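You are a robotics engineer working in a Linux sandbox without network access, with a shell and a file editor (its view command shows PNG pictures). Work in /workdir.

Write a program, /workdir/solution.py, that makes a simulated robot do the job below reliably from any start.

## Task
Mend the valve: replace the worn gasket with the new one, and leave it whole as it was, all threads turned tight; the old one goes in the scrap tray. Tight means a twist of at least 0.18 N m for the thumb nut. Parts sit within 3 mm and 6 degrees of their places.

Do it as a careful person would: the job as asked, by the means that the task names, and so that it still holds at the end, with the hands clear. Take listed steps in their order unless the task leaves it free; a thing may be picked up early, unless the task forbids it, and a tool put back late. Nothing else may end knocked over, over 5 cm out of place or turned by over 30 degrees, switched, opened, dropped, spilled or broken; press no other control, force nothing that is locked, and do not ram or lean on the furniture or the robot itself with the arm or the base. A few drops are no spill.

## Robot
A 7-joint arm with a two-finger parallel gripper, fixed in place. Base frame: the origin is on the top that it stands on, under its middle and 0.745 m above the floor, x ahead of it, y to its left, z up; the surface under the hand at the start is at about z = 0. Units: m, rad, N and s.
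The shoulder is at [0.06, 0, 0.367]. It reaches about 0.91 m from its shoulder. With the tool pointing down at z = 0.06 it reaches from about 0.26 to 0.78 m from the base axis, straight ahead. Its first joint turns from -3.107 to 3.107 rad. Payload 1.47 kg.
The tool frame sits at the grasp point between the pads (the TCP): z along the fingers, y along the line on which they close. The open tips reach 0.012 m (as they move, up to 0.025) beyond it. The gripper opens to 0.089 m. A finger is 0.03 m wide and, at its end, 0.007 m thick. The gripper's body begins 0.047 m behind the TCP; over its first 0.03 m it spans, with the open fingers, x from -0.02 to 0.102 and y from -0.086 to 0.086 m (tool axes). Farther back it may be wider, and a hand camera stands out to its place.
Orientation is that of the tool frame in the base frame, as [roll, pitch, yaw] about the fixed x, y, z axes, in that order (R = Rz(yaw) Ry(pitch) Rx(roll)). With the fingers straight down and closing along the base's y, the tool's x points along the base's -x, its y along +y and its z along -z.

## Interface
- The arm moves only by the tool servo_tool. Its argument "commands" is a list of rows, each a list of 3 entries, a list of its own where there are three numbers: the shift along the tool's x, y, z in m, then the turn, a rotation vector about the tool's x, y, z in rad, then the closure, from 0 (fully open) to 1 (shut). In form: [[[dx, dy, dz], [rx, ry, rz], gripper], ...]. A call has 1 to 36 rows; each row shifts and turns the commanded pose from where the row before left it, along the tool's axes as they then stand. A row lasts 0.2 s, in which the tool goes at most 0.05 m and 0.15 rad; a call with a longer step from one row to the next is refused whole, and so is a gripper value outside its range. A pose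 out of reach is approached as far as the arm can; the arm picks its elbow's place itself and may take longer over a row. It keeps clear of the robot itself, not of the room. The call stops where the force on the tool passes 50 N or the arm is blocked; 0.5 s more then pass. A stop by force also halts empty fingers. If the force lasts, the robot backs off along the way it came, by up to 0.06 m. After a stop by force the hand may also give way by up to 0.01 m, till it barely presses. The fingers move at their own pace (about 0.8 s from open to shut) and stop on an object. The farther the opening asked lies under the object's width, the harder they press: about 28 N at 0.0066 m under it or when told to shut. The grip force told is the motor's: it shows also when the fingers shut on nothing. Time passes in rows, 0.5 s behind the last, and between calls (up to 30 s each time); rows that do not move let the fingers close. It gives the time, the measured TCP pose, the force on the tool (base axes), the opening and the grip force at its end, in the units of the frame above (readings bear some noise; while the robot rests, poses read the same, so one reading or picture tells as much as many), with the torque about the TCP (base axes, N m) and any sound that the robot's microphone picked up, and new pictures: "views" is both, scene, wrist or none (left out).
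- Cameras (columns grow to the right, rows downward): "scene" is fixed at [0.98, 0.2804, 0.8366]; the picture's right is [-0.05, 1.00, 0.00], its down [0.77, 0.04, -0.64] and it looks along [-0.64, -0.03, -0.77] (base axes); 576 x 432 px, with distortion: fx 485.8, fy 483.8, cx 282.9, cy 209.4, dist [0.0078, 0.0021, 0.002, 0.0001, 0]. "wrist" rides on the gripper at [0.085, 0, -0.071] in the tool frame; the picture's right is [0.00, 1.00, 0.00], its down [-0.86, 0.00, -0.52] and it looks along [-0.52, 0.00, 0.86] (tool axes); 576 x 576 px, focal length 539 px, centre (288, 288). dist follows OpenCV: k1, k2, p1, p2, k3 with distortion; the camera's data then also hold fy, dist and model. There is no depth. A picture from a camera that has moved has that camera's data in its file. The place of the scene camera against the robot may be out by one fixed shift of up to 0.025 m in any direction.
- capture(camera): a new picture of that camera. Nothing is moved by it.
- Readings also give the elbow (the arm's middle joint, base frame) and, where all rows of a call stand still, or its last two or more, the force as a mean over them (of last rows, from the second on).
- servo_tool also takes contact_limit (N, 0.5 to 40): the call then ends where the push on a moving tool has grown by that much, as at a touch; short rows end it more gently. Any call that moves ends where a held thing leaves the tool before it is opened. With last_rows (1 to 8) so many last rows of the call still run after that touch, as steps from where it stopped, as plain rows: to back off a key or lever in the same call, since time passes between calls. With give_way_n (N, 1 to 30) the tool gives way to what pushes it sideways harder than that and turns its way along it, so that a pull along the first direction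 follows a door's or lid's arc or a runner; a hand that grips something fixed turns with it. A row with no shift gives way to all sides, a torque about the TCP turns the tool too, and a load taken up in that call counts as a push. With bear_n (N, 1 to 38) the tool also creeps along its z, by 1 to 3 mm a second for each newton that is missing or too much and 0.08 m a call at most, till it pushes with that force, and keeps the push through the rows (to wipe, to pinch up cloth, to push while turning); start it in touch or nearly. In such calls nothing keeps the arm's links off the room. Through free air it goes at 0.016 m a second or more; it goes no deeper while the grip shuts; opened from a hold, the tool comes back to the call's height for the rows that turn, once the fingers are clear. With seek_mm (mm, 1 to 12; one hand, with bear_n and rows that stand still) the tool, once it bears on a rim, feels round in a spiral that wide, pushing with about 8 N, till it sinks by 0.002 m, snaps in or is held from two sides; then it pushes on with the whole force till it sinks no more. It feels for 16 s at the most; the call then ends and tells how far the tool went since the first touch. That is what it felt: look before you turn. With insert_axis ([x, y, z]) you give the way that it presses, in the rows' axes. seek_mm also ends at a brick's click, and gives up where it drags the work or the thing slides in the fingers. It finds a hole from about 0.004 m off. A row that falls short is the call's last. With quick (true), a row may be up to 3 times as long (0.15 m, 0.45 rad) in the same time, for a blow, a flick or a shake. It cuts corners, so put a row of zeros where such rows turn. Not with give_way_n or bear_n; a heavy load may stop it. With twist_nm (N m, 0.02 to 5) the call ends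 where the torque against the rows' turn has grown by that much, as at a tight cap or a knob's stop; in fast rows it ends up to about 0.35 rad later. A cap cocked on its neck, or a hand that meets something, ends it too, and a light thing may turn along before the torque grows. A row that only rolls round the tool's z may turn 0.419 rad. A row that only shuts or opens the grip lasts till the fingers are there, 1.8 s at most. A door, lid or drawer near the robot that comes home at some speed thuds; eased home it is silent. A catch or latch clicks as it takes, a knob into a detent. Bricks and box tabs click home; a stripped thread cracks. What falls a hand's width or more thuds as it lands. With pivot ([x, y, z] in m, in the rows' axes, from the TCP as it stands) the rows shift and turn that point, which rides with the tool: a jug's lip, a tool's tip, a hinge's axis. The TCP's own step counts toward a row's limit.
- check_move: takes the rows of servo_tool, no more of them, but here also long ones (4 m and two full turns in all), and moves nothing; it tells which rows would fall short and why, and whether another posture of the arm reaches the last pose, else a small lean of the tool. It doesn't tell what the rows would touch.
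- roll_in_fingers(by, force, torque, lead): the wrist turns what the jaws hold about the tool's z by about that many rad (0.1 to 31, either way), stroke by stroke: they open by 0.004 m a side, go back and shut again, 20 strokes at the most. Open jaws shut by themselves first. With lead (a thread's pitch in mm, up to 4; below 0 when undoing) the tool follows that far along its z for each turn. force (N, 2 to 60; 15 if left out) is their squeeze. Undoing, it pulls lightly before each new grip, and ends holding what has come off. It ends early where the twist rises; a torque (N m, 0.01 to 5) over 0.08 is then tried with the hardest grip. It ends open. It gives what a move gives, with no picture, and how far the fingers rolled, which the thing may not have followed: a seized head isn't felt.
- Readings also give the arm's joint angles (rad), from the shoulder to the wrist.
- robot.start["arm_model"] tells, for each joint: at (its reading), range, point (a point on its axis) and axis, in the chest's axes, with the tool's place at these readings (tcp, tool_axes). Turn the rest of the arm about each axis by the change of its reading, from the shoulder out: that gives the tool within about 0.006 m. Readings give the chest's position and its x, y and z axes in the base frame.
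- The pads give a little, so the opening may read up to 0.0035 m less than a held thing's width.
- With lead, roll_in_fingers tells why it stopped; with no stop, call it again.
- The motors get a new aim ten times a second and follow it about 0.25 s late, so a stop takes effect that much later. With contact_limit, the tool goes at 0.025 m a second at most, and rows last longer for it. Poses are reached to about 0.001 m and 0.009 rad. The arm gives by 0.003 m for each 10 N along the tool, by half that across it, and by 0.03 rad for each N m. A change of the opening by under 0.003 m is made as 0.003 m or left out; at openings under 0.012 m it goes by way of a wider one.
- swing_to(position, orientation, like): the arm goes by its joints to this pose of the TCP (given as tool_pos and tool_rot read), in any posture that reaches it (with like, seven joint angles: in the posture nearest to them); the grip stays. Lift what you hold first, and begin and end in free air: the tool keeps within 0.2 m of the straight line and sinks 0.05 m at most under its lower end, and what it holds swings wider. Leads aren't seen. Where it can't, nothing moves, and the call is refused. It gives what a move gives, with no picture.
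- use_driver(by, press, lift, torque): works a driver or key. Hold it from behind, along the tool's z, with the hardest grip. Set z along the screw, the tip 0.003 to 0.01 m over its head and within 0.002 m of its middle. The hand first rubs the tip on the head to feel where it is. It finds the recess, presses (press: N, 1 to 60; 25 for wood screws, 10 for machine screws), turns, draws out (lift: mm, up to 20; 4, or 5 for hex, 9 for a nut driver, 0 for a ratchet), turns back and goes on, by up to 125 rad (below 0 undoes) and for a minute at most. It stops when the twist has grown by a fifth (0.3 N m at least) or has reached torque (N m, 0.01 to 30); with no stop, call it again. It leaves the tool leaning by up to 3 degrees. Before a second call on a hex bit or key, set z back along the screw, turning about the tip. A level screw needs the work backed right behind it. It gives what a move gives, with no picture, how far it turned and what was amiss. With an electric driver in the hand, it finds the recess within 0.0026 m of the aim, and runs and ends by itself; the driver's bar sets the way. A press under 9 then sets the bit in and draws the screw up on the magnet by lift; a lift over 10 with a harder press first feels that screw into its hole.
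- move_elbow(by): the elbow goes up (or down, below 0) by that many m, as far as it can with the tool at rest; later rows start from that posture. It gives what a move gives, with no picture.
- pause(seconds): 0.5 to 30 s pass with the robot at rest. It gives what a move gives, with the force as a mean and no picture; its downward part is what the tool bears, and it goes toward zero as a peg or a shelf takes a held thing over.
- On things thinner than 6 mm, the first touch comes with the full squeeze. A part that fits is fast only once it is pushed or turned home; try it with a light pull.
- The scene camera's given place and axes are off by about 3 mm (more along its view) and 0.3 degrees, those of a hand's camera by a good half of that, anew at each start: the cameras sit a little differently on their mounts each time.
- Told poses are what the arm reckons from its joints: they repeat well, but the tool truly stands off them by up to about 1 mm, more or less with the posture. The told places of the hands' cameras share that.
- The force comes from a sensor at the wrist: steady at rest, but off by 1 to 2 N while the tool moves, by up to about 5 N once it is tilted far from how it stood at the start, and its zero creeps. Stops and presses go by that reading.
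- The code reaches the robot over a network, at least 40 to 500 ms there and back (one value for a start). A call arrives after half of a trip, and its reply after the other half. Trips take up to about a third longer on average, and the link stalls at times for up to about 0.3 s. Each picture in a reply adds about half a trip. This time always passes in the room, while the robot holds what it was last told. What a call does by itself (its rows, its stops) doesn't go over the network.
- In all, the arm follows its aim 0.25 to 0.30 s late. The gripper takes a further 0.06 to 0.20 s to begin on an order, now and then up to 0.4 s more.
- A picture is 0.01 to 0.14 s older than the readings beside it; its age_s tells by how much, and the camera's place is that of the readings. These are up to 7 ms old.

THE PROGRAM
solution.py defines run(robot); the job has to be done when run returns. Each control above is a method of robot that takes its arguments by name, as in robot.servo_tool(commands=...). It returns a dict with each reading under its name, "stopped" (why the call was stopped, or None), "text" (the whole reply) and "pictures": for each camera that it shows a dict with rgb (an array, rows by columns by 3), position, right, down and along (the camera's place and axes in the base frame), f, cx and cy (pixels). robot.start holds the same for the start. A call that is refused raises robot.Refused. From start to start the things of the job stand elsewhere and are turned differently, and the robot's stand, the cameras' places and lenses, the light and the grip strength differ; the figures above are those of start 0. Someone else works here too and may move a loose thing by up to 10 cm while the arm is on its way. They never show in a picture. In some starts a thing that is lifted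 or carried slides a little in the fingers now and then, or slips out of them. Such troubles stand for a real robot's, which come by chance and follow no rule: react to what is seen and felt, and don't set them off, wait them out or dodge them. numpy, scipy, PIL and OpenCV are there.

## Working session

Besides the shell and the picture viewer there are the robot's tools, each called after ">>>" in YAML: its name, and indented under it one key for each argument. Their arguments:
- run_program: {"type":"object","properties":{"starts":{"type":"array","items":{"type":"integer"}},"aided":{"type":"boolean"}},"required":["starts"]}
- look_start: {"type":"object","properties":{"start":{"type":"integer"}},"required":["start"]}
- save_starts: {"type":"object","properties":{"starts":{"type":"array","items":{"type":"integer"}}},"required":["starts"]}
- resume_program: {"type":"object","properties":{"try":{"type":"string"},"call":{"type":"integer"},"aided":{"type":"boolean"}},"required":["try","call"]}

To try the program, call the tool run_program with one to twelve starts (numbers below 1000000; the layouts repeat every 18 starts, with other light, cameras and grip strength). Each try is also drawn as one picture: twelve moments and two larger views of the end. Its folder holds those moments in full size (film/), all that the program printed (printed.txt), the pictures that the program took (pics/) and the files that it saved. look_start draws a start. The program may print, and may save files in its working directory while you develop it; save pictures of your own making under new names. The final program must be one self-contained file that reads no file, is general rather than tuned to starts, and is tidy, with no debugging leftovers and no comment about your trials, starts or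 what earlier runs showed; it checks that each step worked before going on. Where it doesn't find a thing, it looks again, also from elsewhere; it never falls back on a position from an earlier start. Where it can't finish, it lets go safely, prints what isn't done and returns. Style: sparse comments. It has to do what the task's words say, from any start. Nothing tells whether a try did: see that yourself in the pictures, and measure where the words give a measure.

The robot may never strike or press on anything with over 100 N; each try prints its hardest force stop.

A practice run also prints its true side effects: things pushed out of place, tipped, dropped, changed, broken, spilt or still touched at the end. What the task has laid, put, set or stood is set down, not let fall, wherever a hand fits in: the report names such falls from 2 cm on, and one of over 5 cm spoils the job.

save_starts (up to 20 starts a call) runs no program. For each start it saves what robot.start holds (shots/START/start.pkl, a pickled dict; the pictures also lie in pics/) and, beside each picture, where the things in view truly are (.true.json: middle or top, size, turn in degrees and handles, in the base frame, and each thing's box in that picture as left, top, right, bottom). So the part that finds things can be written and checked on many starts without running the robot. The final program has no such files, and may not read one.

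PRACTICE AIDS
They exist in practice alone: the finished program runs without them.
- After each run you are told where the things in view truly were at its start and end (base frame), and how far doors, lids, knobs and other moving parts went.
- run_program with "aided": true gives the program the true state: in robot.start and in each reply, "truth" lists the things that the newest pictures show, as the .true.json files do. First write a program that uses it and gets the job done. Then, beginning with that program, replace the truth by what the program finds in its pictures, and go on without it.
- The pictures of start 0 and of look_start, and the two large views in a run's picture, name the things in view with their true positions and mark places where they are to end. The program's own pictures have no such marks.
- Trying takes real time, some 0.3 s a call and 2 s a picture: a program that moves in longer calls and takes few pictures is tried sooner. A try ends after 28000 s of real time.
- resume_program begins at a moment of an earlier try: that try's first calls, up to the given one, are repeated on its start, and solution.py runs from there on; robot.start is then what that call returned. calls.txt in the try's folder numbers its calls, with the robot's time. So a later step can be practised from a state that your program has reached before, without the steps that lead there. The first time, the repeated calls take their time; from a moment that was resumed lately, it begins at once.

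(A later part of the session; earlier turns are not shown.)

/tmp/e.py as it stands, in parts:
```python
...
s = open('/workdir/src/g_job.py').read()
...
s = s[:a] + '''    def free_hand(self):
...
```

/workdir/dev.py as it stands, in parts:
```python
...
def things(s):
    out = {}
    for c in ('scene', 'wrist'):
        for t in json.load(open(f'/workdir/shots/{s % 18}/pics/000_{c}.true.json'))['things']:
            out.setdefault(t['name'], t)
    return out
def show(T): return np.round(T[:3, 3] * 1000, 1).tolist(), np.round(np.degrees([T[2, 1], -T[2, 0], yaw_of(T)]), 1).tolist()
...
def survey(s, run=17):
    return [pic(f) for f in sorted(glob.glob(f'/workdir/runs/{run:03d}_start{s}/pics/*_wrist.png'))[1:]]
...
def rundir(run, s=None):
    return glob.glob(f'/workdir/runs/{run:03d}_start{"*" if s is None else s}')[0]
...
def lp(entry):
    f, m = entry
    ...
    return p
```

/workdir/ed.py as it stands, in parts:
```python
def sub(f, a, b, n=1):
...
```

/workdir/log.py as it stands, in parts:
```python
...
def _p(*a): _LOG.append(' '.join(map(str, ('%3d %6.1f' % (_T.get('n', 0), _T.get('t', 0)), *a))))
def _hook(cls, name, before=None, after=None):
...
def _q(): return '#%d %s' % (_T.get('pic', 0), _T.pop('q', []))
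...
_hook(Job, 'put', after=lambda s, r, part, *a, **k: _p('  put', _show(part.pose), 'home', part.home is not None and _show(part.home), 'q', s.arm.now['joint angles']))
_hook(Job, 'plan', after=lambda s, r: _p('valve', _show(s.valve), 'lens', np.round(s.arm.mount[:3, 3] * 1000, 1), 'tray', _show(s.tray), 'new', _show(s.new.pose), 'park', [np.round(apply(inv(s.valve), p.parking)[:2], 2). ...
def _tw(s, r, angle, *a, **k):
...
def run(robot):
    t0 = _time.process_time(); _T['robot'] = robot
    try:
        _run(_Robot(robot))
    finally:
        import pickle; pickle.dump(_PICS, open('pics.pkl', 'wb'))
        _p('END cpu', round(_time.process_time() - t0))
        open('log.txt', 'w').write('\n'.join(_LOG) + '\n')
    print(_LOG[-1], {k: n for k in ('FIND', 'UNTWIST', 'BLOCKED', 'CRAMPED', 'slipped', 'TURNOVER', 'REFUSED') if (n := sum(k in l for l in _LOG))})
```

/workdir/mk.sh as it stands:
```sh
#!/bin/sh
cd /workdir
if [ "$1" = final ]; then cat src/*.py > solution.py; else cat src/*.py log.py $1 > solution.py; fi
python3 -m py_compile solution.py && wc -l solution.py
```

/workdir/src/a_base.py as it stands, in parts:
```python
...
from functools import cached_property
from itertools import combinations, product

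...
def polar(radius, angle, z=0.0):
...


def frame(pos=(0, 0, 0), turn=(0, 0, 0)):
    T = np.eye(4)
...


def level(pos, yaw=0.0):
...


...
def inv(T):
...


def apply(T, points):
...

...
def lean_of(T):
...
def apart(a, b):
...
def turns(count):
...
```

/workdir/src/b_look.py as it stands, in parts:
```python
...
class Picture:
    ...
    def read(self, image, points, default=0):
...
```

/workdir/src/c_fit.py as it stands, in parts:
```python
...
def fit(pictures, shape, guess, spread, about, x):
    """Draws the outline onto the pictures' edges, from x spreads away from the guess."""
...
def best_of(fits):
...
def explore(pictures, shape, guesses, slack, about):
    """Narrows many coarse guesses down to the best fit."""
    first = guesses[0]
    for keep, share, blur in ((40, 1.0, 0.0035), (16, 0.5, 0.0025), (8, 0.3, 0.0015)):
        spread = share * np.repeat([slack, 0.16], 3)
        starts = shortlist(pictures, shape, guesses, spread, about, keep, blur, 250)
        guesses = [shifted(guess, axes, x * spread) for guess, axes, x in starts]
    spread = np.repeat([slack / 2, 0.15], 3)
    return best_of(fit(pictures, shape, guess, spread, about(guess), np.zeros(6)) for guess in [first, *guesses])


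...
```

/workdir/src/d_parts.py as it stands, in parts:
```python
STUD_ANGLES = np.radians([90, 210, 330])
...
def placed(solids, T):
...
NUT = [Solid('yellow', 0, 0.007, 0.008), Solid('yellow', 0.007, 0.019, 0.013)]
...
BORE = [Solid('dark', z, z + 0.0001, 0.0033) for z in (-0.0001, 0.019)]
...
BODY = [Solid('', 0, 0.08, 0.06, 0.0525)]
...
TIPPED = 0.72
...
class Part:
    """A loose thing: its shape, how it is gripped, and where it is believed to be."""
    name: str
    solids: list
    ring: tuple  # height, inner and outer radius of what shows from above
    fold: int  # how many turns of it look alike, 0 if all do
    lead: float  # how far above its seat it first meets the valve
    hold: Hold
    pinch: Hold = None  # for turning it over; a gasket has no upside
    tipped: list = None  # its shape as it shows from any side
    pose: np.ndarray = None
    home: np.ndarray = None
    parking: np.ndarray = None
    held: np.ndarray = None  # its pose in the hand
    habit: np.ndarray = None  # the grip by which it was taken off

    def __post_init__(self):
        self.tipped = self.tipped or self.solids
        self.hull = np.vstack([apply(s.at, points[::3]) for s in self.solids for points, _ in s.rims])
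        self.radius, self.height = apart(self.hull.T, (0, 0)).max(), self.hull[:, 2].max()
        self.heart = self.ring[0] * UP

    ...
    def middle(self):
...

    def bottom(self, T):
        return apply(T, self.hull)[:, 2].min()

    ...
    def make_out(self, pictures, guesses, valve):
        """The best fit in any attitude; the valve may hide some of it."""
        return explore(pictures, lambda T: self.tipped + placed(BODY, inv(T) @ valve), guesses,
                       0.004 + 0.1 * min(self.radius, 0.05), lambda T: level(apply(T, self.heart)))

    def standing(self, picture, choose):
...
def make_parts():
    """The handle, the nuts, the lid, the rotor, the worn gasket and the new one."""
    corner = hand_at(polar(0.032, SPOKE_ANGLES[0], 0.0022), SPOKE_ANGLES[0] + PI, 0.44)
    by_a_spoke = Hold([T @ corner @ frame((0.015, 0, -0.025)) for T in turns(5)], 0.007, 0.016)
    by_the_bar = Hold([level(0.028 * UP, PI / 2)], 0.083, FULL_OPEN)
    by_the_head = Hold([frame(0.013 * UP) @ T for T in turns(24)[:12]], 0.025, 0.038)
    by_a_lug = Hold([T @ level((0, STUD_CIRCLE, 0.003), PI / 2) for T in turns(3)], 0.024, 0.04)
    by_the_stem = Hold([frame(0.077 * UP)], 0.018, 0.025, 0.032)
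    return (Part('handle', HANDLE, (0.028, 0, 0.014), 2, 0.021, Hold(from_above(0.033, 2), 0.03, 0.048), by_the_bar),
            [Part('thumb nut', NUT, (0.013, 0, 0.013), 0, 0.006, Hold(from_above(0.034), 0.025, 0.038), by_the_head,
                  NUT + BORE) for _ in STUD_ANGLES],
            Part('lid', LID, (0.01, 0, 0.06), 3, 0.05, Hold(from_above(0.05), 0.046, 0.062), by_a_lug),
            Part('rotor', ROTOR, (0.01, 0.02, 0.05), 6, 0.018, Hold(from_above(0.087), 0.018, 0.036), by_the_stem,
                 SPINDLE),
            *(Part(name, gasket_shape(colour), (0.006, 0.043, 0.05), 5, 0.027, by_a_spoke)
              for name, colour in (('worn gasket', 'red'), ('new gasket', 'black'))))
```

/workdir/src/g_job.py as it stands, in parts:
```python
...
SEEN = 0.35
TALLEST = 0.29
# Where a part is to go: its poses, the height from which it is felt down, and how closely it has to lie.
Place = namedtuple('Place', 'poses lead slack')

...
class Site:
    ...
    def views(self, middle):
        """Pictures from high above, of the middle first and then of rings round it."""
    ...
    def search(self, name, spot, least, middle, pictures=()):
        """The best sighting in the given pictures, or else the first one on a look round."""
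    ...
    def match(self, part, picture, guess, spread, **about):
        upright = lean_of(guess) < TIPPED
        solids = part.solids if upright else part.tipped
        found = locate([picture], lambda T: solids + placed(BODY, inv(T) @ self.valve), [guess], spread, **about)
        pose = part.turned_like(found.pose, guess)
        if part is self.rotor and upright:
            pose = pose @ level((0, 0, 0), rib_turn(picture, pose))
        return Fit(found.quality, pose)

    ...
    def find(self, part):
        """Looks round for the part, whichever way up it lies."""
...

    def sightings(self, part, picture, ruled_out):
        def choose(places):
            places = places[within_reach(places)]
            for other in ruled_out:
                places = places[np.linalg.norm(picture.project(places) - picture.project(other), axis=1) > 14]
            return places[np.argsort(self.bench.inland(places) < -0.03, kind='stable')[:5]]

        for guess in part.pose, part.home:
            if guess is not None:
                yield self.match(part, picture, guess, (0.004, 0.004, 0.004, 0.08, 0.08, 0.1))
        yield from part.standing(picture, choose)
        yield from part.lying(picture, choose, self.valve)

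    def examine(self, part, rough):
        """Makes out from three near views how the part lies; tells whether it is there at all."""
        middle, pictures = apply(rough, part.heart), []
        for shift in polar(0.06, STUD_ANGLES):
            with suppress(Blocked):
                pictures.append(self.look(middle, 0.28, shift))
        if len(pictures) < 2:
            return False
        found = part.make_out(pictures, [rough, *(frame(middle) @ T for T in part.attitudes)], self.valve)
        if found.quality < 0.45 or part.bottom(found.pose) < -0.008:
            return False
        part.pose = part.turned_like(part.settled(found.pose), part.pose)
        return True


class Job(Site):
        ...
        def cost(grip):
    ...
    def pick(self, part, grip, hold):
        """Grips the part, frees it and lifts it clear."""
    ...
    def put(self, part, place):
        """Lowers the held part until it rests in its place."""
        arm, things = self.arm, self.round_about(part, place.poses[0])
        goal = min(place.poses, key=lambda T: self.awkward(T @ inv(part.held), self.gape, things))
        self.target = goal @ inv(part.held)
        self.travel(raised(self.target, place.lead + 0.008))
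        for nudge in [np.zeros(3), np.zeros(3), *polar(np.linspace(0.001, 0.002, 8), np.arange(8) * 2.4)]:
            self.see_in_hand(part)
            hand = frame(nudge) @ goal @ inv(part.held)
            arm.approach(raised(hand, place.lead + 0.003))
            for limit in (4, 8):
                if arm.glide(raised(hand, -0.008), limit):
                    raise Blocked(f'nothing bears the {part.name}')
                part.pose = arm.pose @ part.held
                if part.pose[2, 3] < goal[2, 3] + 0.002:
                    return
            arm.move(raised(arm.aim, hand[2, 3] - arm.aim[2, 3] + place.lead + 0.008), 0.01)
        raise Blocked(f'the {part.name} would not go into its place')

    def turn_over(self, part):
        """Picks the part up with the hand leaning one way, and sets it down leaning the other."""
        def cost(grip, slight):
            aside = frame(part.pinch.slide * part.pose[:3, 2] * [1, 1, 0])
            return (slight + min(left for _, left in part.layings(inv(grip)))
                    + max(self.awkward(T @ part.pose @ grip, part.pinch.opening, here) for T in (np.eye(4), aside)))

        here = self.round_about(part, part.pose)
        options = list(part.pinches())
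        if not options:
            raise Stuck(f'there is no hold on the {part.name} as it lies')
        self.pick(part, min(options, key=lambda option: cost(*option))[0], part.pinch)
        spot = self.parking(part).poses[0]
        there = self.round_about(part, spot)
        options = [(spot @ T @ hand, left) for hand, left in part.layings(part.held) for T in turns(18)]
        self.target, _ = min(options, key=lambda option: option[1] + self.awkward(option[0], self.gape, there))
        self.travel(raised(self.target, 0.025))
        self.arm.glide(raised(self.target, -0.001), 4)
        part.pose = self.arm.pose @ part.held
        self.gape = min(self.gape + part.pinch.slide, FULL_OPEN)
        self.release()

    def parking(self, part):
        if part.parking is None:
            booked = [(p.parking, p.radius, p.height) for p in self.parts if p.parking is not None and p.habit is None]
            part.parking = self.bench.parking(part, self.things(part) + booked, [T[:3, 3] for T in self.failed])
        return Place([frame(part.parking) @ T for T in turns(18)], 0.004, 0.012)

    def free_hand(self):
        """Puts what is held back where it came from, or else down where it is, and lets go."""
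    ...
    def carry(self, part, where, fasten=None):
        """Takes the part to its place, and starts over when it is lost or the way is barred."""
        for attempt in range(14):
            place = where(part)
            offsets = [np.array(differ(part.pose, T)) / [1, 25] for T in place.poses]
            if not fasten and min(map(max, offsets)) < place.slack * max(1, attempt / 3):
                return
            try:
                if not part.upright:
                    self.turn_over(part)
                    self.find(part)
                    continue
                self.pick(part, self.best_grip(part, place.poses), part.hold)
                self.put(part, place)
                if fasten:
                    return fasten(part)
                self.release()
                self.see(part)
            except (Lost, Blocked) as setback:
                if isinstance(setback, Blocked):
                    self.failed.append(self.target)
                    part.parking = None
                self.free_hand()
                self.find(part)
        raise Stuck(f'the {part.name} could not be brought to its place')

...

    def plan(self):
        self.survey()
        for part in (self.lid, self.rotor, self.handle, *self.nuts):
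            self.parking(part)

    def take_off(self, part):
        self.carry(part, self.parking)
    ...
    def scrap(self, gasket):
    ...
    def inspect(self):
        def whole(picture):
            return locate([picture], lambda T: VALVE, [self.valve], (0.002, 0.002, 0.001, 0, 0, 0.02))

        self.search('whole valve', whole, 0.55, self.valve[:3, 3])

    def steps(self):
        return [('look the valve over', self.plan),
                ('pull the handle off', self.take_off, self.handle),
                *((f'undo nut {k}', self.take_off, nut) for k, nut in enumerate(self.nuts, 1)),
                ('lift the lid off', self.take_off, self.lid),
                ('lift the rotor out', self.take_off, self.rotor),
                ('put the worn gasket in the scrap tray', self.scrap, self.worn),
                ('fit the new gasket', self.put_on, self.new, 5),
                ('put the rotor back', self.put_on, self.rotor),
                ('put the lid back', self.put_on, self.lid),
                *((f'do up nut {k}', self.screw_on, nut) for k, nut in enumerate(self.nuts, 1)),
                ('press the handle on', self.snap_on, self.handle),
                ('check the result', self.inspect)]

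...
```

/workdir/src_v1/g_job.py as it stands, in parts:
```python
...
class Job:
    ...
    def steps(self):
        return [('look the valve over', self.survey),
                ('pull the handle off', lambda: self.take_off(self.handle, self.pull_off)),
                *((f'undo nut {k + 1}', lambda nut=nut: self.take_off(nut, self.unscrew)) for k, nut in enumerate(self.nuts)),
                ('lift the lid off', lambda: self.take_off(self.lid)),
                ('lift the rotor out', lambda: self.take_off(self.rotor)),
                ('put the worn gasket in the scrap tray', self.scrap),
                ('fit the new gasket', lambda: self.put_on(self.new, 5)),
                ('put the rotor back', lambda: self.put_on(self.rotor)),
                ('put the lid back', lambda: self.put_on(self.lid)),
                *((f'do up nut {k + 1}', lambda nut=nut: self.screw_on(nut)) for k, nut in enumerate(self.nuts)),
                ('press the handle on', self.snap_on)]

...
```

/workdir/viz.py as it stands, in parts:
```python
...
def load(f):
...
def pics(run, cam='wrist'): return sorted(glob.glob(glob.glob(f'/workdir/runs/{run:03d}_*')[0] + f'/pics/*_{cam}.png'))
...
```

View /workdir/runs/039_start48/film.png

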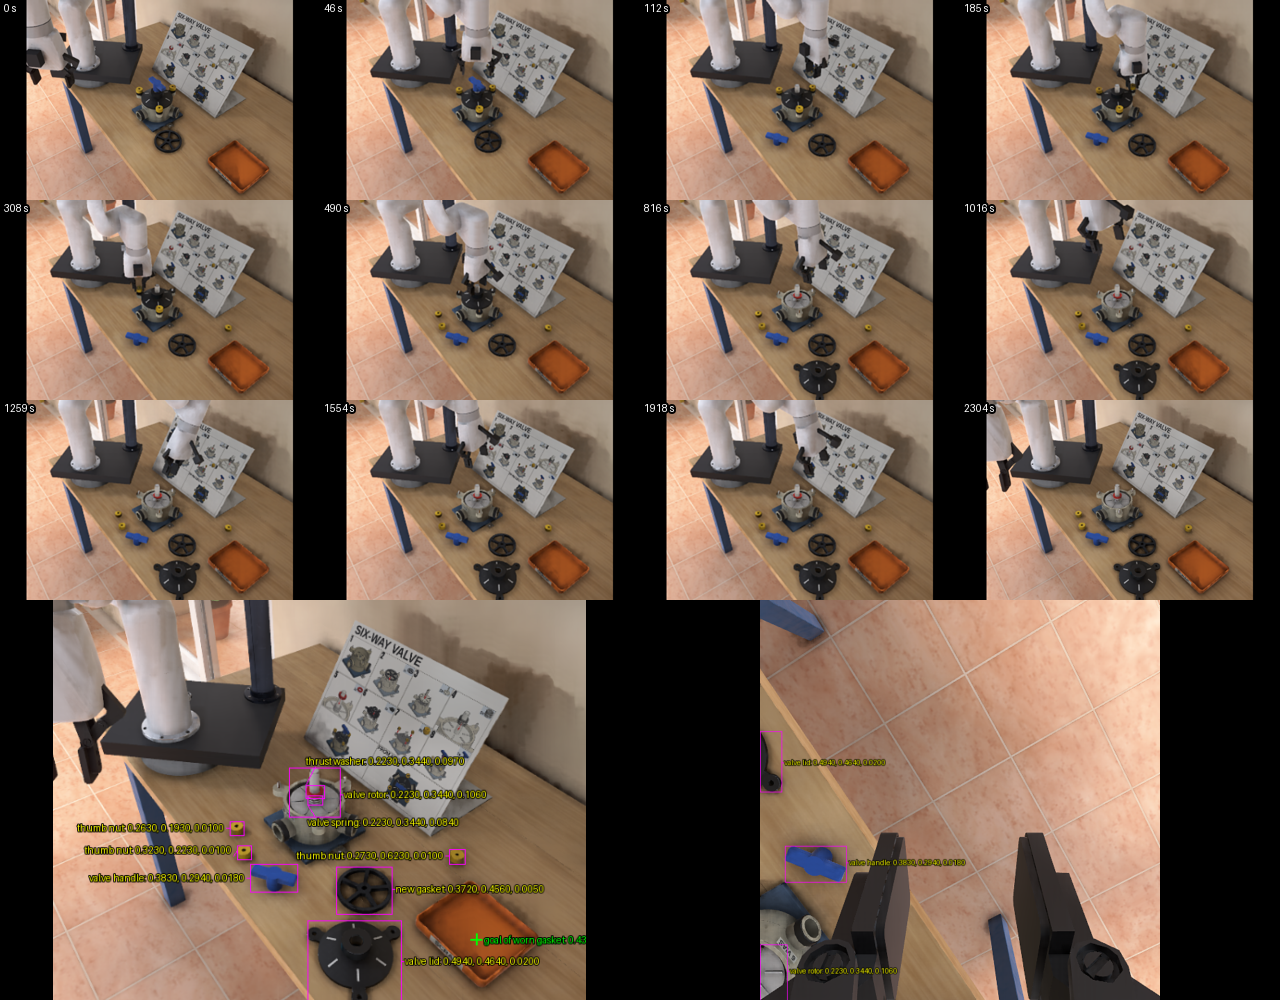

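```bash
cd /workdir && python3 - <<'E'
import pickle,glob,numpy as np
for f in sorted(glob.glob('runs/03[689]_*/pics.pkl')):
    P=pickle.load(open(f,'rb'))
    last={}
    log=open(f.replace('pics.pkl','log.txt')).read().split('\n')
    carries=[(int(l.split()[0]),' '.join(l.split()[3:])) for l in log if 'CARRY' in l]
    for p in P:
        for t in p.get('truth') or []:
            if 'centre' not in t or t['name'] in('thumb nut','valve spring','thrust washer'): continue
            c=np.array(t['centre']); n=t['name']
            cur=[x for k,x in carries if k<=p['n']]
            cur=cur[-1] if cur else 'survey'
            if n in last and np.linalg.norm(c-last[n][0])>0.01 and cur not in n and last[n][2] not in n:
                print(f[5:16],n,last[n][0],'n',last[n][1],last[n][2],'->',c,'n',p['n'],cur)
            last[n]=(c,p['n'],cur)
E
for s in 49 55 56 57 59; do echo == $s; grep -n -B3 -A8 "RAISE\|UNTWIST" runs/039_start$s/log.txt | cut -c1-210 | head -60; done
```

```text
038_start48 valve handle [0.382 0.292 0.02 ] n 359 lid -> [0.369 0.273 0.018] n 364 lid
038_start48 valve handle [0.369 0.273 0.018] n 470 lid -> [0.347 0.321 0.018] n 481 lid
038_start48 valve handle [0.347 0.321 0.018] n 481 lid -> [0.339 0.3   0.018] n 491 lid
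038_start49 new gasket [0.419 0.452 0.005] n 78 thumb nut -> [0.415 0.549 0.005] n 81 thumb nut
039_start48 new gasket [0.362 0.405 0.005] n 36 handle -> [0.372 0.456 0.005] n 41 thumb nut
== 49
103-216  557.4     at [0.85 0.57 0.09 1.33 0.44] over 0.38 [-0.21  1.2   1.08  1.81 -0.83  0.76 -1.04]
104-216  557.4     at [0.85 0.57 0.09 1.33 0.44] over 0.00 [-0.21  1.2   1.08  1.81 -0.83  0.76 -1.04]
105-217  557.4   see new gasket #47 [0.97] shift 0.8 [419.7, 451.9, -0.4] [0.0, -0.0, 71.1] | true [0.419, 0.452, 0.005] yaw 143.0 tilt 0 err [0.7, -0.1, -0.9] dyaw 0.1
106:219  560.5 RAISE LOST the new gasket is not where it was
107-221  563.5 FIND new gasket
108-223  570.8     at [0.9 0.6 0.4 0.  0.4] over 0.40 [-0.25  0.34  1.29  1.82 -0.47  0.85  0.31]
109-224  570.8   EXAMINE new gasket [478.0, 400.7, 0.2] [0.0, -0.0, 75.4] lean 0 | true [0.477, 0.401, 0.005] yaw 148.0 tilt 0 err [1.0, -0.3, -0.3] dyaw -0.6
110-226  582.8     at [ 0.83  0.63  0.19 -0.07  0.3 ] over 0.40 [ 0.12  0.73  0.83  1.79 -0.88  0.66  0.63]
111-228  585.0     at [ 0.79  0.53  0.19 -0.03  0.3 ] over 0.19 [-0.16  0.45  0.93  2.22 -0.82  0.46  0.62]
112-230  587.1     at [0.67 0.61 0.19 0.1  0.3 ] over 0.19 [-0.12  0.67  0.85  1.9  -0.82  0.59  0.43]
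113-231  587.1     make_out 3 q 0.95 ('[477.6, 400.7, 0.2] [0.1, 0.1, 3.6]', 'lean 0', 'bottom 0.1') # [50, 51, 52]
114-231  587.1   examined True
== 55
161-324  782.4   hand thumb nut #69 [0.53, 0.54] chg [0.3, -0.2, -0.2] [-0.0, -0.1, -0.0] w 0.0244 28.0 | true [0.203, 0.27, 0.117] yaw 140.0 tilt 0 err [-0.1, 0.0, -0.6] dyaw 0.0
162-326  786.1     servo_tool {'contact_limit': 4} z 0.1284 F [0.4, -0.2, 0.2] T 0.02 w 0.0244 [] stopped in row 9: touch; cp now lies on the row's line, as far along as the tool got
163-326  786.1   put [202.8, 271.1, 94.3] [0.1, -0.0, -75.3] home [202.9, 270.3, 86.9] [0.1, 0.0, 44.8] q [-0.874, 0.223, 1.84, 2.815, -0.525, 0.431, 0.15]
164:329  798.9 RAISE BLOCKED the thread did not take
165-332  809.0     at [ 0.69  0.29  0.05 -0.17  0.  ] over 0.15 [-0.37  0.41  0.78  2.74 -1.25  0.3   1.08]
166-333  809.0   hand thumb nut #70 [0.81, 0.82] chg [0.0, -0.0, 0.0] [-0.1, -0.2, 0.0] w 0.0244 27.7 | true [0.283, 0.183, 0.03] yaw 95.0 tilt 0 err [-0.1, 0.1, -0.4] dyaw 0.0
167-335  813.8     servo_tool {'contact_limit': 4} z 0.0338 F [0.0, -0.1, 0.3] T 0.02 w 0.0244 [] stopped in row 14: touch; cp now lies on the row's line, as far along as the tool got
168-335  813.8   put [282.3, 183.0, -0.3] [0.0, -0.6, -120.0] home [202.9, 270.3, 86.9] [0.1, 0.0, 44.8] q [-0.278, 0.504, 0.67, 2.684, -1.433, 0.312, 1.23]
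169-337  816.6 FIND thumb nut
170-339  822.3     at [0.69 0.35 0.39 0.   0.3 ] over 0.39 [-1.54  0.93  2.48  2.5  -0.68  1.23  0.58]
171-340  822.3   EXAMINE thumb nut [280.1, 179.8, -3.0] [-0.9, -7.3, -120.0] lean 7 | true [0.283, 0.183, 0.01] yaw 96.0 tilt 0 err [-2.1, -2.3, -3.6] dyaw 0.0
172-342  833.7     at [ 0.81  0.39  0.18 -0.12  0.  ] over 0.39 [-0.87  0.12  1.66  2.53 -0.21  0.62  0.27]
== 56
86-188  484.5   see rotor #39 [0.88] shift 0.7 [243.0, 652.8, 0.7] [-0.0, 0.4, 60.1] | true [0.243, 0.653, 0.043] yaw 59.0 tilt 0 err [0.2, 0.1, 0.2] dyaw 1.1
87-188  484.5 CARRY worn gasket
88-189  487.7     servo_tool {} z 0.371 F [0.0, 0.3, 0.0] T 0.0 w 0.0883 ['out of reach, approached as far as the arm can: row 11 (row 11: the arm is stretched; short by 0.009 m and 0.0 rad)'] 
89:189  487.7 RAISE CRAMPED a pose is out of reach
90:189  487.7 UNTWIST [1.264, 1.009, 0.178, 0.384, -0.155, 1.747, 0.023] [ 1.3   0.68  0.37  0.01 -0.    0.01 -0.  ]
91-192  493.2 SWING [1.047, -0.091, 0.002, 2.021, -0.003, 1.203, 0.0]
92-194  497.5     at [1.05 0.69 0.39 0.   0.6 ] over 0.39 [ 1.02  0.33  0.03  1.68 -0.02  0.54  0.01]
93-195  497.5   reach worn gasket [ 1.2   0.39  0.09 -1.98  0.    0.44  0.  ] awk 0.20
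94-197  513.9     at [ 1.2   0.39  0.14 -1.98  0.44] over 0.39 [ 1.45  0.26 -0.08  2.32 -0.45  0.87  2.5 ]
95-197  513.9     at [ 1.2   0.39  0.14 -1.98  0.44] over 0.00 [ 1.45  0.26 -0.08  2.32 -0.45  0.87  2.5 ]
96-198  513.9   see worn gasket #41 [0.7] shift 0.4 [222.7, 343.1, 53.9] [0.0, -0.0, 45.1] | true [0.223, 0.343, 0.059] yaw 45.0 tilt 0 err [-0.3, 0.1, -0.6] dyaw 0.1
97-200  516.8   see worn gasket #42 [0.68] shift 0.5 [222.9, 343.2, 53.5] [0.0, -0.0, 45.2] | true [0.223, 0.343, 0.059] yaw 45.0 tilt 0 err [-0.1, 0.2, -1.0] dyaw 0.2
98-203  520.5   hand worn gasket #43 [0.64, 0.66] chg [-0.7, -0.9, 0.0] [-0.1, 0.0, -0.0] w 0.0067 28.0 | true [0.223, 0.343, 0.059] yaw 45.0 tilt 0 err [-0.1, 0.1, -1.0] dyaw 0.1
--
134-258  638.4   see lid #58 [0.78] shift 0.2 [424.0, 423.4, 0.3] [0.1, -0.1, 40.1] | true [0.414, 0.434, 0.02] yaw 40.0 tilt 0 err [1.0, 0.1, 0.3] dyaw 0.1
135-261  643.0   hand lid #59 [0.75, 0.74] chg [0.3, -0.1, -0.2] [-0.2, 0.3, -0.1] w 0.048 28.1 | true [0.415, 0.433, 0.02] yaw 40.0 tilt 0 err [0.3, 1.4, 0.3] dyaw -0.1
136-262  645.0     servo_tool {} z 0.0701 F [-0.1, 0.4, 0.0] T 0.0 w 0.0247 [] stopped in row 4: the held thing left the tool; cp is now the measured one
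137:262  645.0 RAISE LOST a part slipped out of the fingers
138-262  645.0    seen scene [('valve rotor', [0.223, 0.344, 0.106], 43.0, 0), ('valve lid', [0.415, 0.434, 0.02], 40.0, 0), ('thumb nut', [0.383, 0.283, 0.01], 56.0, 0), ('thumb nut', [0.552, 0.463, 0.01], 113
139-262  645.0    seen wrist [('valve rotor', [0.223, 0.344, 0.106], 43.0, 0), ('valve lid', [0.415, 0.434, 0.02], 40.0, 0), ('thumb nut', [0.383, 0.283, 0.01], 56.0, 0), ('thumb nut', [0.552, 0.463, 0.01], 113
140-264  648.8 FIND lid
141-266  654.2     at [0.86 0.58 0.4  0.   0.4 ] over 0.40 [ 0.99  0.05 -0.13  1.92  0.01  0.77 -0.01]
142-267  654.2   EXAMINE lid [424.5, 424.2, 8.8] [0.3, -1.2, 40.1] lean 1 | true [0.415, 0.434, 0.02] yaw 40.0 tilt 0 err [0.3, 0.5, 8.8] dyaw 0.1
143-269  665.1     at [ 0.92  0.61  0.2  -0.06  0.3 ] over 0.40 [ 1.04  0.46 -0.12  1.93  0.06  0.46  0.03]
144-271  667.2     at [ 0.9   0.51  0.2  -0.04  0.3 ] over 0.20 [ 1.03  0.18 -0.13  2.35  0.02  0.31  0.03]
145-273  669.2     at [0.76 0.58 0.2  0.1  0.3 ] over 0.20 [ 0.88  0.37 -0.13  2.06  0.18  0.42 -0.24]
== 57
114-232  573.0 CARRY rotor
115-232  573.0   reach rotor [ 1.03  0.49  0.09 -0.08  0.   -0.   -0.  ] awk 0.01
116-234  579.7     at [ 1.03  0.49  0.16 -0.08 -0.  ] over 0.16 [ 0.36  1.23  1.32  1.52  1.94 -1.35 -2.3 ]
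117:234  579.7 UNTWIST [0.365, 1.229, 1.316, 1.517, 1.943, -1.346, -2.297] [ 1.03  0.49  0.16 -0.08  0.   -0.   -0.  ]
118-237  589.7 SWING [0.946, -0.091, 0.08, 2.016, 0.009, 1.216, -0.005]
119-239  600.4     at [ 1.03  0.49  0.16 -0.08 -0.  ] over 0.37 [ 0.99  0.33  0.04  2.15 -0.02  0.66  0.1 ]
120-240  600.4   see rotor #52 [0.8] shift 0.3 [312.8, 422.0, 0.5] [0.1, 0.1, 39.5] | true [0.313, 0.422, 0.043] yaw 38.0 tilt 0 err [-0.1, 0.0, 0.0] dyaw 1.5
121-242  603.0   see rotor #53 [0.82] shift 0.2 [312.9, 422.2, 0.5] [0.1, 0.1, 39.6] | true [0.313, 0.422, 0.043] yaw 38.0 tilt 0 err [0.0, 0.2, -0.0] dyaw 1.6
122-245  607.4   hand rotor #54 [0.78, 0.79] chg [-0.0, 0.0, -0.5] [-0.2, 0.2, 0.0] w 0.0176 27.9 | true [0.312, 0.423, 0.043] yaw 38.0 tilt 0 err [0.9, -0.3, -0.3] dyaw 1.6
123-249  615.2     at [1.03 0.32 0.18 0.03 0.  ] over 0.20 [ 1.   -0.23  0.04  2.78  0.01  0.59 -0.04]
124-250  615.2   hand rotor #55 [0.73, 0.73] chg [-0.1, 0.1, -0.1] [-0.1, 0.2, -0.5] w 0.0176 28.0 | true [0.222, 0.272, 0.132] yaw 45.0 tilt 1 err [0.3, -0.1, 0.1] dyaw 0.8
125-252  620.8     servo_tool {'contact_limit': 4} z 0.1511 F [0.1, -0.3, -0.1] T 0.0 w 0.0176 [] stopped in row 19: touch; cp now lies on the row's line, as far along as the tool got
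--
172-359  899.6     at [ 0.53  0.32  0.09 -0.62 -0.  ] over 0.16 [ 0.33  0.12  0.18  2.78 -0.1   0.25  0.7 ]
173-359  899.6     at [ 0.53  0.32  0.09 -0.62 -0.  ] over 0.00 [ 0.33  0.12  0.18  2.78 -0.1   0.25  0.7 ]
174-360  899.6   see thumb nut #70 [0.94] shift 0.2 [332.8, 161.3, 0.0] [0.0, -0.2, -139.8] | true [0.333, 0.161, 0.01] yaw 61.0 tilt 0 err [-0.1, 0.3, -0.5] dyaw 0.0
175:362  902.2 RAISE LOST the thumb nut is not where it was
176-364  904.7 FIND thumb nut
177-366  910.9     at [0.53 0.38 0.39 0.   0.3 ] over 0.39 [ 0.48 -0.58  0.05  2.48  0.04  0.95 -0.03]
178-367  910.9   EXAMINE thumb nut [333.8, 214.5, -0.2] [0.0, -0.0, 0.0] lean 0 | true [0.335, 0.215, 0.01] yaw 56.0 tilt 0 err [-1.2, -0.5, -0.7] dyaw 0.0
179-369  922.3     at [ 0.77  0.43  0.19 -0.11  0.1 ] over 0.39 [ 0.54  0.05  0.24  2.47 -0.05  0.52  0.15]
180-371  924.2     at [ 0.69  0.33  0.19 -0.03  0.1 ] over 0.19 [ 0.53 -0.27  0.18  2.81  0.1   0.5  -0.05]
181-373  926.1     at [0.53 0.42 0.19 0.13 0.1 ] over 0.19 [ 0.43  0.01  0.09  2.52  0.04  0.52 -0.17]
182-374  926.1     make_out 3 q 0.97 ('[334.4, 214.7, 0.3] [-0.1, 0.8, -65.6]', 'lean 1', 'bottom 0.2') # [73, 74, 75]
183-374  926.1   examined True
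== 59
50-119  330.1 CARRY thumb nut
51-119  330.1   reach thumb nut [-0.92  0.33  0.12 -0.38  0.   -0.    0.  ] awk 0.17
52-121  335.2     at [-0.92  0.33  0.18 -0.38 -0.  ] over 0.18 [ 1.31  0.32 -2.17  2.73  0.46  0.65  0.04]
53:121  335.2 UNTWIST [1.306, 0.325, -2.169, 2.726, 0.457, 0.649, 0.045] [-0.92  0.33  0.18 -0.38  0.    0.    0.  ]
54-124  343.4 SWING [-0.84, -0.091, -0.082, 2.018, -0.003, 1.213, 0.003]
55-126  354.2     at [-0.92  0.33  0.18 -0.38 -0.  ] over 0.37 [-0.91 -0.2  -0.01  2.74 -0.01  0.6   0.39]
56-127  354.2   see thumb nut #25 [0.97] shift 0.3 [257.2, -260.8, 86.3] [0.0, -0.0, -44.7] | true [0.257, -0.261, 0.096] yaw -45.0 tilt 0 err [0.2, 0.2, -0.2] dyaw 0.0
57-129  356.9   see thumb nut #26 [0.92] shift 0.6 [257.7, -261.2, 86.5] [0.0, -0.0, -44.7] | true [0.257, -0.261, 0.096] yaw -45.0 tilt 0 err [0.7, -0.2, 0.0] dyaw 0.0
58-132  360.6   hand thumb nut #27 [0.94, 0.94] chg [-0.5, -0.1, -0.1] [0.1, 0.2, 0.0] w 0.0247 27.9 | true [0.257, -0.261, 0.096] yaw -45.0 tilt 0 err [0.5, 0.2, -0.1] dyaw 0.0
59-151  436.2   unscrewed 6.6
60-155  449.2     at [-0.93  0.62  0.05 -0.05 -0.01] over 0.15 [-0.57  0.98 -0.46  1.51  0.54  0.78 -0.26]
61-156  449.2   hand thumb nut #28 [0.81, 0.81] chg [-0.1, 0.1, -1.6] [0.2, 0.1, -0.0] w 0.0258 28.0 | true [0.426, -0.498, 0.02] yaw 32.0 tilt 1 err [0.9, 0.8, 0.4] dyaw 0.0
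--
170-364  945.4 CARRY thumb nut
171-364  945.4   reach thumb nut [-0.94  0.62  0.03 -0.11  0.   -0.   -0.  ] awk 0.25
172-367  956.9     at [-0.94  0.62  0.09 -0.11 -0.  ] over 0.19 [ 1.62 -1.02 -2.35  1.51 -0.82  0.98  0.55]
173:367  956.9 UNTWIST [1.62, -1.019, -2.351, 1.506, -0.822, 0.976, 0.553] [-0.94  0.62  0.09 -0.11  0.   -0.   -0.  ]
174-370  966.0 SWING [-0.911, -0.093, -0.024, 2.021, -0.003, 1.213, 0.005]
175-373  981.6     at [-0.94  0.62  0.09 -0.11 -0.  ] over 0.37 [-0.91  0.81 -0.04  1.56  0.04  0.78  0.09]
176-374  981.6   see thumb nut #70 [0.95] shift 0.3 [426.9, -497.4, 0.0] [-0.1, 0.0, -179.9] | true [0.426, -0.498, 0.01] yaw 32.0 tilt 0 err [0.9, 0.6, -0.5] dyaw 0.0
177-376  984.5   see thumb nut #71 [0.86] shift 0.1 [426.8, -497.4, -0.0] [-0.1, 0.0, -179.9] | true [0.426, -0.498, 0.01] yaw 32.0 tilt 0 err [0.8, 0.6, -0.5] dyaw 0.0
178-379  988.4   hand thumb nut #72 [0.81, 0.81] chg [-0.1, -0.4, 0.3] [-0.2, -0.1, 0.0] w 0.0258 27.7 | true [0.426, -0.498, 0.01] yaw 32.0 tilt 0 err [1.0, 0.9, -0.5] dyaw 0.0
179-383  997.1     at [-0.92  0.33  0.14 -0.38 -0.01] over 0.15 [-0.79 -0.06 -0.13  2.76 -0.02  0.45  0.39]
180-384  997.1   hand thumb nut #73 [0.9, 0.9] chg [-0.2, 0.2, 0.4] [-0.2, -0.1, -0.0] w 0.0258 28.1 | true [0.257, -0.261, 0.116] yaw 18.0 tilt 0 err [0.4, -0.0, 0.1] dyaw 0.0
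181-386 1001.0     servo_tool {'contact_limit': 4} z 0.1261 F [-0.9, -0.5, 0.5] T 0.0 w 0.0258 [] stopped in row 9: touch; cp now lies on the row's line, as far along as the tool got
```

```bash
cd /workdir && cat ed.py && cp -r src /tmp/src_039 && cat > /tmp/e1.py <<'E'
import sys; sys.path.append('/workdir')
from ed import sub
sub('a', "from itertools import combinations, product", "from itertools import combinations, islice, product")
sub('c', '''    """Narrows many coarse guesses down to the best fit."""''', '''    """Narrows many coarse guesses down to a few fits."""''')
sub('c', "    return best_of(fit(pictures, shape, guess, spread, about(guess), np.zeros(6)) for guess in [first, *guesses])",
    "    return [fit(pictures, shape, guess, spread, about(guess), np.zeros(6)) for guess in [first, *guesses]]")
sub('d', '''    tipped: list = None  # its shape as it shows from any side
''', '''    tipped: list = None  # its shape once it has fallen over
    marks: tuple = ()  # details that help to tell its sides apart
''')
sub('d', "    parking: np.ndarray = None\n", "")
sub('d', "        self.tipped = self.tipped or self.solids\n", "")
sub('d', '''    def bottom(self, T):
''', '''    def shape(self, T):
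        return self.tipped if self.tipped and lean_of(T) > TIPPED else self.solids

    def bottom(self, T):
''')
sub('d', '''        """The best fit in any attitude; the valve may hide some of it."""
        return explore(pictures, lambda T: self.tipped + placed(BODY, inv(T) @ valve), guesses,
                       0.004 + 0.1 * min(self.radius, 0.05), lambda T: level(apply(T, self.heart)))
''', '''        """The best fit in any attitude above the bench; the valve may hide some of it."""
        fits = explore(pictures, lambda T: [*self.shape(T), *self.marks, *placed(BODY, inv(T) @ valve)], guesses,
                       0.004 + 0.1 * min(self.radius, 0.05), lambda T: level(apply(T, self.heart)))
        return best_of(found for found in fits if len(pictures) == 1 or self.bottom(found.pose) > -0.008)
''')
sub('d', "                  NUT + BORE) for _ in STUD_ANGLES],", "                  marks=BORE) for _ in STUD_ANGLES],")
sub('g', "        solids = part.solids if upright else part.tipped\n", "        solids = part.solids if upright else [*part.shape(guess), *part.marks]\n")
sub('g', "        if found.quality < 0.45 or part.bottom(found.pose) < -0.008:\n", "        if found.quality < 0.45:\n")
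sub('g', '''    def sightings(self, part, picture, ruled_out):
''', '''    def recheck(self, point, radius, without=None):
        """Looks at the loose parts that someone could have moved to there; tells whether any was moved."""
        def shows(picture):
            return self.match(part, picture, part.pose, (0.002, 0.002, 0.001, 0, 0, 0.05)).quality > 0.45

        pictures, moved = [], False
        for part in self.parts:
            near = part.middle[2] < 0.05 and apart(part.middle, point) < radius + part.radius + MEDDLING
            if near and part is not without and not any(map(shows, pictures)):
                pictures += islice(self.views(part.middle), 1)
                if not any(map(shows, pictures[-1:])):
                    self.find(part)
                    moved = True
        return moved

    def sightings(self, part, picture, ruled_out):
''')
sub('g', "TALLEST = 0.29\n", "TALLEST = 0.29\nMEDDLING = 0.11  # how far someone else may have moved a loose thing\n")
sub('g', '''        self.pick(part, min(options, key=lambda option: cost(*option))[0], part.pinch)
        spot = self.parking(part).poses[0]
''', '''        spot = self.parking(part).poses[0]
        self.pick(part, min(options, key=lambda option: cost(*option))[0], part.pinch)
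''')
sub('g', '''    def parking(self, part):
        if part.parking is None:
            booked = [(p.parking, p.radius, p.height) for p in self.parts if p.parking is not None and p.habit is None]
            part.parking = self.bench.parking(part, self.things(part) + booked, [T[:3, 3] for T in self.failed])
        return Place([frame(part.parking) @ T for T in turns(18)], 0.004, 0.012)
''', '''    def bare_spot(self, part):
        """Where to set the part down; the big parts that are still to come off choose first."""
        booked = []
        for other in self.lid, self.rotor, part:
            if other is part or other.habit is None:
                spot = self.bench.parking(other, self.things(other) + booked, [T[:3, 3] for T in self.failed])
                if other is part:
                    return spot
                booked.append((spot, other.radius, other.height))

    def parking(self, part):
        spot = self.bare_spot(part)
        if self.recheck(spot, part.radius, part):
            spot = self.bare_spot(part)
        return Place([frame(spot) @ T for T in turns(18)], 0.004, 0.012)
''')
sub('g', '''        for attempt in range(14):
            place = where(part)
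''', '''        place = where(part)
        for attempt in range(14):
''')
sub('g', '''                if isinstance(setback, Blocked):
                    self.failed.append(self.target)
                    part.parking = None
                self.free_hand()
                self.find(part)
''', '''                target = self.target
                self.free_hand()
                self.find(part)
                if isinstance(setback, Blocked):
                    self.failed.append(target)
                    self.recheck(target[:3, 3], 0.06, part)
                place = where(part)
''')
sub('g', '''        for nudge in [np.zeros(3), np.zeros(3), *polar(np.linspace(0.001, 0.002, 8), np.arange(8) * 2.4)]:
''', '''        nudges = polar(np.linspace(0.001, 0.002, 8), np.arange(8) * 2.4) if place.slack < 0.01 else []
        for nudge in [np.zeros(3), np.zeros(3), *nudges]:
''')
sub('g', '''    def plan(self):
        self.survey()
        for part in (self.lid, self.rotor, self.handle, *self.nuts):
            self.parking(part)

''', '')
sub('g', "('look the valve over', self.plan)", "('look the valve over', self.survey)")
sub('g', '''        self.search('whole valve', whole, 0.55, self.valve[:3, 3])
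''', '''        if self.recheck(self.worn.middle, 0.0):
            self.scrap(self.worn)
        self.search('whole valve', whole, 0.55, self.valve[:3, 3])
''')
sub('log.py', "_hook(Job, 'plan',", "_hook(Site, 'survey',")
sub('log.py', ", 'park', [np.round(apply(inv(s.valve), p.parking)[:2], 2).tolist() for p in s.parts[:6]]))", "))\n_hook(Site, 'recheck', after=lambda s, r, *a: _p('  recheck', _q(), 'MOVED' * r))")
sub('log.py', "'TURNOVER', 'REFUSED')", "'TURNOVER', 'REFUSED', 'MOVED')")
E
python3 /tmp/e1.py && ./mk.sh && cat dev.py && cat park.py && cat ev.py
```

```text
def sub(f, a, b, n=1):
    f = f if '/' in f or f.endswith('.py') else __import__('glob').glob(f'/workdir/src/{f}_*.py')[0]
    s = open(f).read(); assert s.count(a) == n, (f, a, s.count(a)); open(f, 'w').write(s.replace(a, b))
1593 solution.py
import glob, json, pickle, sys, time
import numpy as np, cv2
from PIL import Image
SRC = sorted(glob.glob('/workdir/src/[a-z]_*.py'))
for f in SRC:
    exec(compile(open(f).read(), f, 'exec'))
from viz import save, gam
MOUNT = np.eye(4); MOUNT[:3] = np.array([[0, 1, 0], [-0.856, 0, -0.517], [-0.517, 0, 0.856], [0.085, 0, -0.071]]).T
def pic(f, opening=0.0888):
    c = json.load(open(f.replace('.png', '.json')))
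    c['rgb'] = np.array(Image.open(f).convert('RGB'))
    p = Picture(c)
    p.told = p.eye
    if 'wrist' in f: p.hand, p.opening = p.told @ inv(MOUNT), opening
    return p
def rp(run, n, opening=0.0888):
    return pic(glob.glob(f'/workdir/runs/{run:03d}_*/pics/{n:03d}_wrist.png')[0], opening)
def things(s):
    out = {}
    for c in ('scene', 'wrist'):
        for t in json.load(open(f'/workdir/shots/{s % 18}/pics/000_{c}.true.json'))['things']:
            out.setdefault(t['name'], t)
    return out
def show(T): return np.round(T[:3, 3] * 1000, 1).tolist(), np.round(np.degrees([T[2, 1], -T[2, 0], yaw_of(T)]), 1).tolist()
def valve_truth(s):
    t = things(s)['valve handle']; return level([*t['centre'][:2], 0], np.radians(t['yaw']))
def survey(s, run=17):
    return [pic(f) for f in sorted(glob.glob(f'/workdir/runs/{run:03d}_start{s}/pics/*_wrist.png'))[1:]]
def overlay(p, solids, T, zoom=2, size=None, g=0.7):
    pts, n, col = outline(p, solids, T)
    uv = p.project(apply(T, pts))
    im = cv2.resize(gam(p.rgb, g), None, fx=zoom, fy=zoom, interpolation=cv2.INTER_CUBIC)
    for q in (uv + 0.5) * zoom - 0.5:
        cv2.circle(im, (int(round(q[0] * 16)), int(round(q[1] * 16))), 16, (0, 255, 0), -1, cv2.LINE_AA, 4)
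    if size and len(uv):
        c = np.clip(((uv.min(0) + uv.max(0)) / 2 * zoom).astype(int), size // 2, np.array(im.shape[1::-1]) - size // 2)
        im = im[c[1] - size // 2:c[1] + size // 2, c[0] - size // 2:c[0] + size // 2]
    return im
def rundir(run, s=None):
    return glob.glob(f'/workdir/runs/{run:03d}_start{"*" if s is None else s}')[0]
def logged(run, s=None):
    d = rundir(run, s)
    meta = pickle.load(open(glob.glob(d + '/**/pics.pkl', recursive=True)[0], 'rb'))
    fs = sorted(glob.glob(d + '/pics/*.png'), key=lambda f: int(f.split('/')[-1].split('_')[0]))[-len(meta):]
    return list(zip(fs, meta))
def lp(entry):
    f, m = entry
    p = pic(f); p.eye, p.hand, p.opening, p.balance = m['eye'], m['hand'], m['opening'], m['balance']
    return p
exec(open('/workdir/dev.py').read())
class R: start = pickle.load(open('/workdir/shots/0/start.pkl', 'rb'))
def job_of(s):
    run = 25 if s < 12 else 26
    S = pickle.load(open(rundir(run, s) + '/survey.pkl', 'rb'))
    L = logged(run, s)
    ps = [lp(e) for e in L if 'wrist' in e[0]]
    ps = [p for p in ps if p.hand[2, 3] > 0.25]
    for p in ps: p.eye, p.balance = p.told @ S['lens'], S['balance']
    j = Job(R); j.valve, j.tray, j.new.pose = S['valve'], S['tray'], S['new']
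    seats = [HANDLE_Z * UP, *polar(STUD_CIRCLE, STUD_ANGLES, NUT_Z), LID_Z * UP, ROTOR_Z * UP, GASKET_Z * UP]
    for part, seat in zip(j.parts, seats): part.pose = part.home = j.valve @ frame(seat)
    return j, ps
def draw(j, ps, s):
    b = j.bench
    acc = np.zeros(b.grid.shape, np.float32); n = np.zeros(b.grid.shape[:2])
    for p in ps[::-1]:
        uv = p.project(b.grid); seen = p.read(p.clear, b.grid, False)
        acc += sample(p.smooth, uv) * seen[..., None]; n += seen
    im = (acc / np.maximum(n, 1)[..., None]).astype(np.uint8)
    im = cv2.resize(im, None, fx=2, fy=2)
    def px(P): return tuple(np.rint((np.asarray(P)[:2] - b.origin[:2])[::-1] / CELL * 2).astype(int).tolist())
    cs, _ = cv2.findContours(cv2.resize((b.margin > 0).astype(np.uint8), None, fx=2, fy=2), cv2.RETR_LIST, cv2.CHAIN_APPROX_NONE)
    cv2.drawContours(im, cs, -1, (0, 255, 0), 1)
    for m, r, t in j.things(): cv2.circle(im, px(m), int(r / CELL * 2), (255, 255, 255), 1)
    for p, c in zip(j.parts[:6], [(0, 0, 255), (255, 255, 0), (255, 255, 0), (255, 255, 0), (0, 0, 0), (255, 0, 255)]):
        cv2.circle(im, px(p.parking), int(p.radius / CELL * 2), c, 2)
    cv2.circle(im, px(SHOULDER), 4, (255, 0, 0), -1)
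    V = valve_truth(s)
    cv2.line(im, px(apply(V, np.array([-.6, -.225, 0]))), px(apply(V, np.array([.6, -.225, 0]))), (255, 0, 0), 1)
    im = np.ascontiguousarray(im[::-1, ::-1][20:-20, 20:-20])
    cv2.putText(im, str(s), (5, 20), 0, 0.7, (255, 255, 255), 2)
    return im
if __name__ == '__main__':
    ims = []
    for s in map(int, sys.argv[1:]):
        j, ps = job_of(s)
        t0 = time.process_time()
        j.bench = Bench(j.valve, ps, j.things())
        for part in (j.lid, j.rotor, j.handle, *j.nuts):
            j.parking(part)
        print(s, len(ps), '%.1fs' % (time.process_time() - t0), 'valve', np.round(coordinates(hand_at(j.valve[:3, 3], 0))[:2], 2), [np.round(apply(inv(j.valve), p.parking)[:2], 2).tolist() for p in j.parts[:6]])
        ims.append(draw(j, ps, s))
    save(ims, 3)
exec(open('/workdir/dev.py').read())
NAMES = {'handle': 'valve handle', 'lid': 'valve lid', 'rotor': 'valve rotor'}
P = make_parts(); P = {p.name: p for p in (P[0], P[1][0], *P[2:])}
def terr(part, pose, truth):
    ts = [t for t in truth or [] if t['name'] == NAMES.get(part.name, part.name) and 'centre' in t]
    if not ts: return None
    t = min(ts, key=lambda t: apart(t['centre'], pose[:3, 3]))
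    mine = apply(pose, part.height / 2 * UP)
    if part.name == 'lid': mine = mine + polar(0.014, np.radians(t['yaw'] + 90))
    return (mine - t['centre']) * 1000, t['tilt']
def samples(runs, names):
    for run in runs:
        for d in sorted(glob.glob(f'/workdir/runs/{run:03d}_start*')):
            s = int(d.split('start')[1])
            for i, (f, m) in enumerate(logged(run, s)[:100]):
                for name, a, (q, T), valve in m.get('matches', [])[:1]:
                    if name in names and q > 0.3:
                        e = terr(P[name], T, m['truth'])
                        if e and np.abs(e[0]).max() < 8 and e[1] < 3: yield run, s, i, (f, m), P[name], a, valve
if __name__ == '__main__':
    old = colour_map
    def variant(lo, hi):
        def f(name, rgb):
            if name != 'dark': return old(name, rgb)
            r, g, b = rgb
            shade = -np.log(r + g + b + 30) / 0.5
            return (shade - np.median(shade)) * (1 - ramp(excess(r, b, rgb), lo, hi))
        return f
    V = {'old': old, '15-30': variant(0.15, 0.3), '10-25': variant(0.1, 0.25), '20-36': variant(0.2, 0.36)}
    R = {}
    for run, s, i, e, part, a, valve in samples([int(sys.argv[1])], ('lid', 'new gasket')):
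        for k, f in V.items():
            colour_map = f; p = lp(e)
            r = locate([p], lambda T: part.solids + placed(BODY, inv(T) @ valve), [a[0]], a[1])
            where = 'valve' if apart(r.pose[:3, 3], valve[:3, 3]) < 0.02 else 'bench'
            R.setdefault((part.name, where, k), []).append([r.quality, *terr(part, r.pose, e[1]['truth'])[0]])
    for k in sorted(R):
        a = np.array(R[k]); print(k, len(a), 'q mean %.2f min %.2f' % (a[:, 0].mean(), a[:, 0].min()), 'rms', np.round(np.sqrt((a[:, 1:] ** 2).mean(0)), 2), 'max', np.round(abs(a[:, 1:]).max(0), 1))
    L = logged(38, 49); true = level((0.416, 0.549, 0), np.radians(140))
    for k, f in V.items():
        colour_map = f
        print(k, [(round(float(r.quality), 2), round(1000 * apart(r.pose[:3, 3], true[:3, 3]), 1)) for r in (locate([lp(L[i])], lambda T: P['new gasket'].solids, [true], (0.003, 0.003, 0.001, 0, 0, 0.05)) for i in (69, 70, 80, 81, 82, 83))])
```

```bash
cd /workdir && ls runs/039_start48/pics/*.png | wc -l && ls runs/039_start48/pics | head -8 && cat > t12.py <<'E'
exec(open('/workdir/dev.py').read())
d = rundir(39, 48)
meta = pickle.load(open(d + '/pics.pkl', 'rb'))
fs = sorted(glob.glob(d + '/pics/*.png'), key=lambda f: int(f.split('/')[-1].split('_')[0]))
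byn = {int(f.split('/')[-1].split('_')[0]): f for f in fs}
print(len(meta), len(fs), list(byn)[:10], [m['n'] for m in meta[:10]])
off = 2
L = list(zip(fs[off:], meta))
rotor = make_parts()[3]
valve = level((0.2234, 0.3433, 0), np.radians(45))
for idx, mid in (((50, 51, 52), (0.2237, 0.3445, 0.075)), ((58, 59, 60), (0.232, 0.36, 0.14)), ((69, 70, 71), (0.2247, 0.3587, 0.1)), ((73, 74, 75), (0.225, 0.34, 0.05)), ((76, 77, 78), (0.204, 0.399, 0.12))):
    ps = [lp(L[i]) for i in idx]
    t0 = time.time()
    r = rotor.make_out(ps, [frame(mid) @ T for T in rotor.attitudes], valve)
    print(idx, round(r.quality, 2), r.pose is not None and (show(r.pose), np.degrees(lean_of(r.pose)).round()), round(time.time() - t0, 1))
E
python3 t12.py
```

```text
286
000_scene.json
000_scene.png
000_wrist.json
000_wrist.png
001_scene.json
001_scene.png
006_wrist.json
006_wrist.png
284 286 [0, 1, 6, 9, 11, 14, 19, 22, 25, 29] [1, 5, 7, 9, 11, 14, 16, 18, 21, 23]
(50, 51, 52) 0.78 (([223.5, 344.0, 63.1], [-0.7, 0.5, -0.6]), np.float64(1.0)) 2.4
(58, 59, 60) 0.4 (([233.0, 354.8, 102.2], [-9.7, -5.9, 68.8]), np.float64(11.0)) 2.4
(69, 70, 71) 0.42 (([227.3, 352.1, 95.4], [-14.6, -19.4, 44.8]), np.float64(155.0)) 2.1
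(73, 74, 75) 0.75 (([223.4, 343.8, 62.3], [1.0, 0.5, 114.8]), np.float64(1.0)) 2.3
(76, 77, 78) 0.38 (([220.2, 354.0, 107.9], [-22.4, -9.5, -84.1]), np.float64(155.0)) 2.2
```

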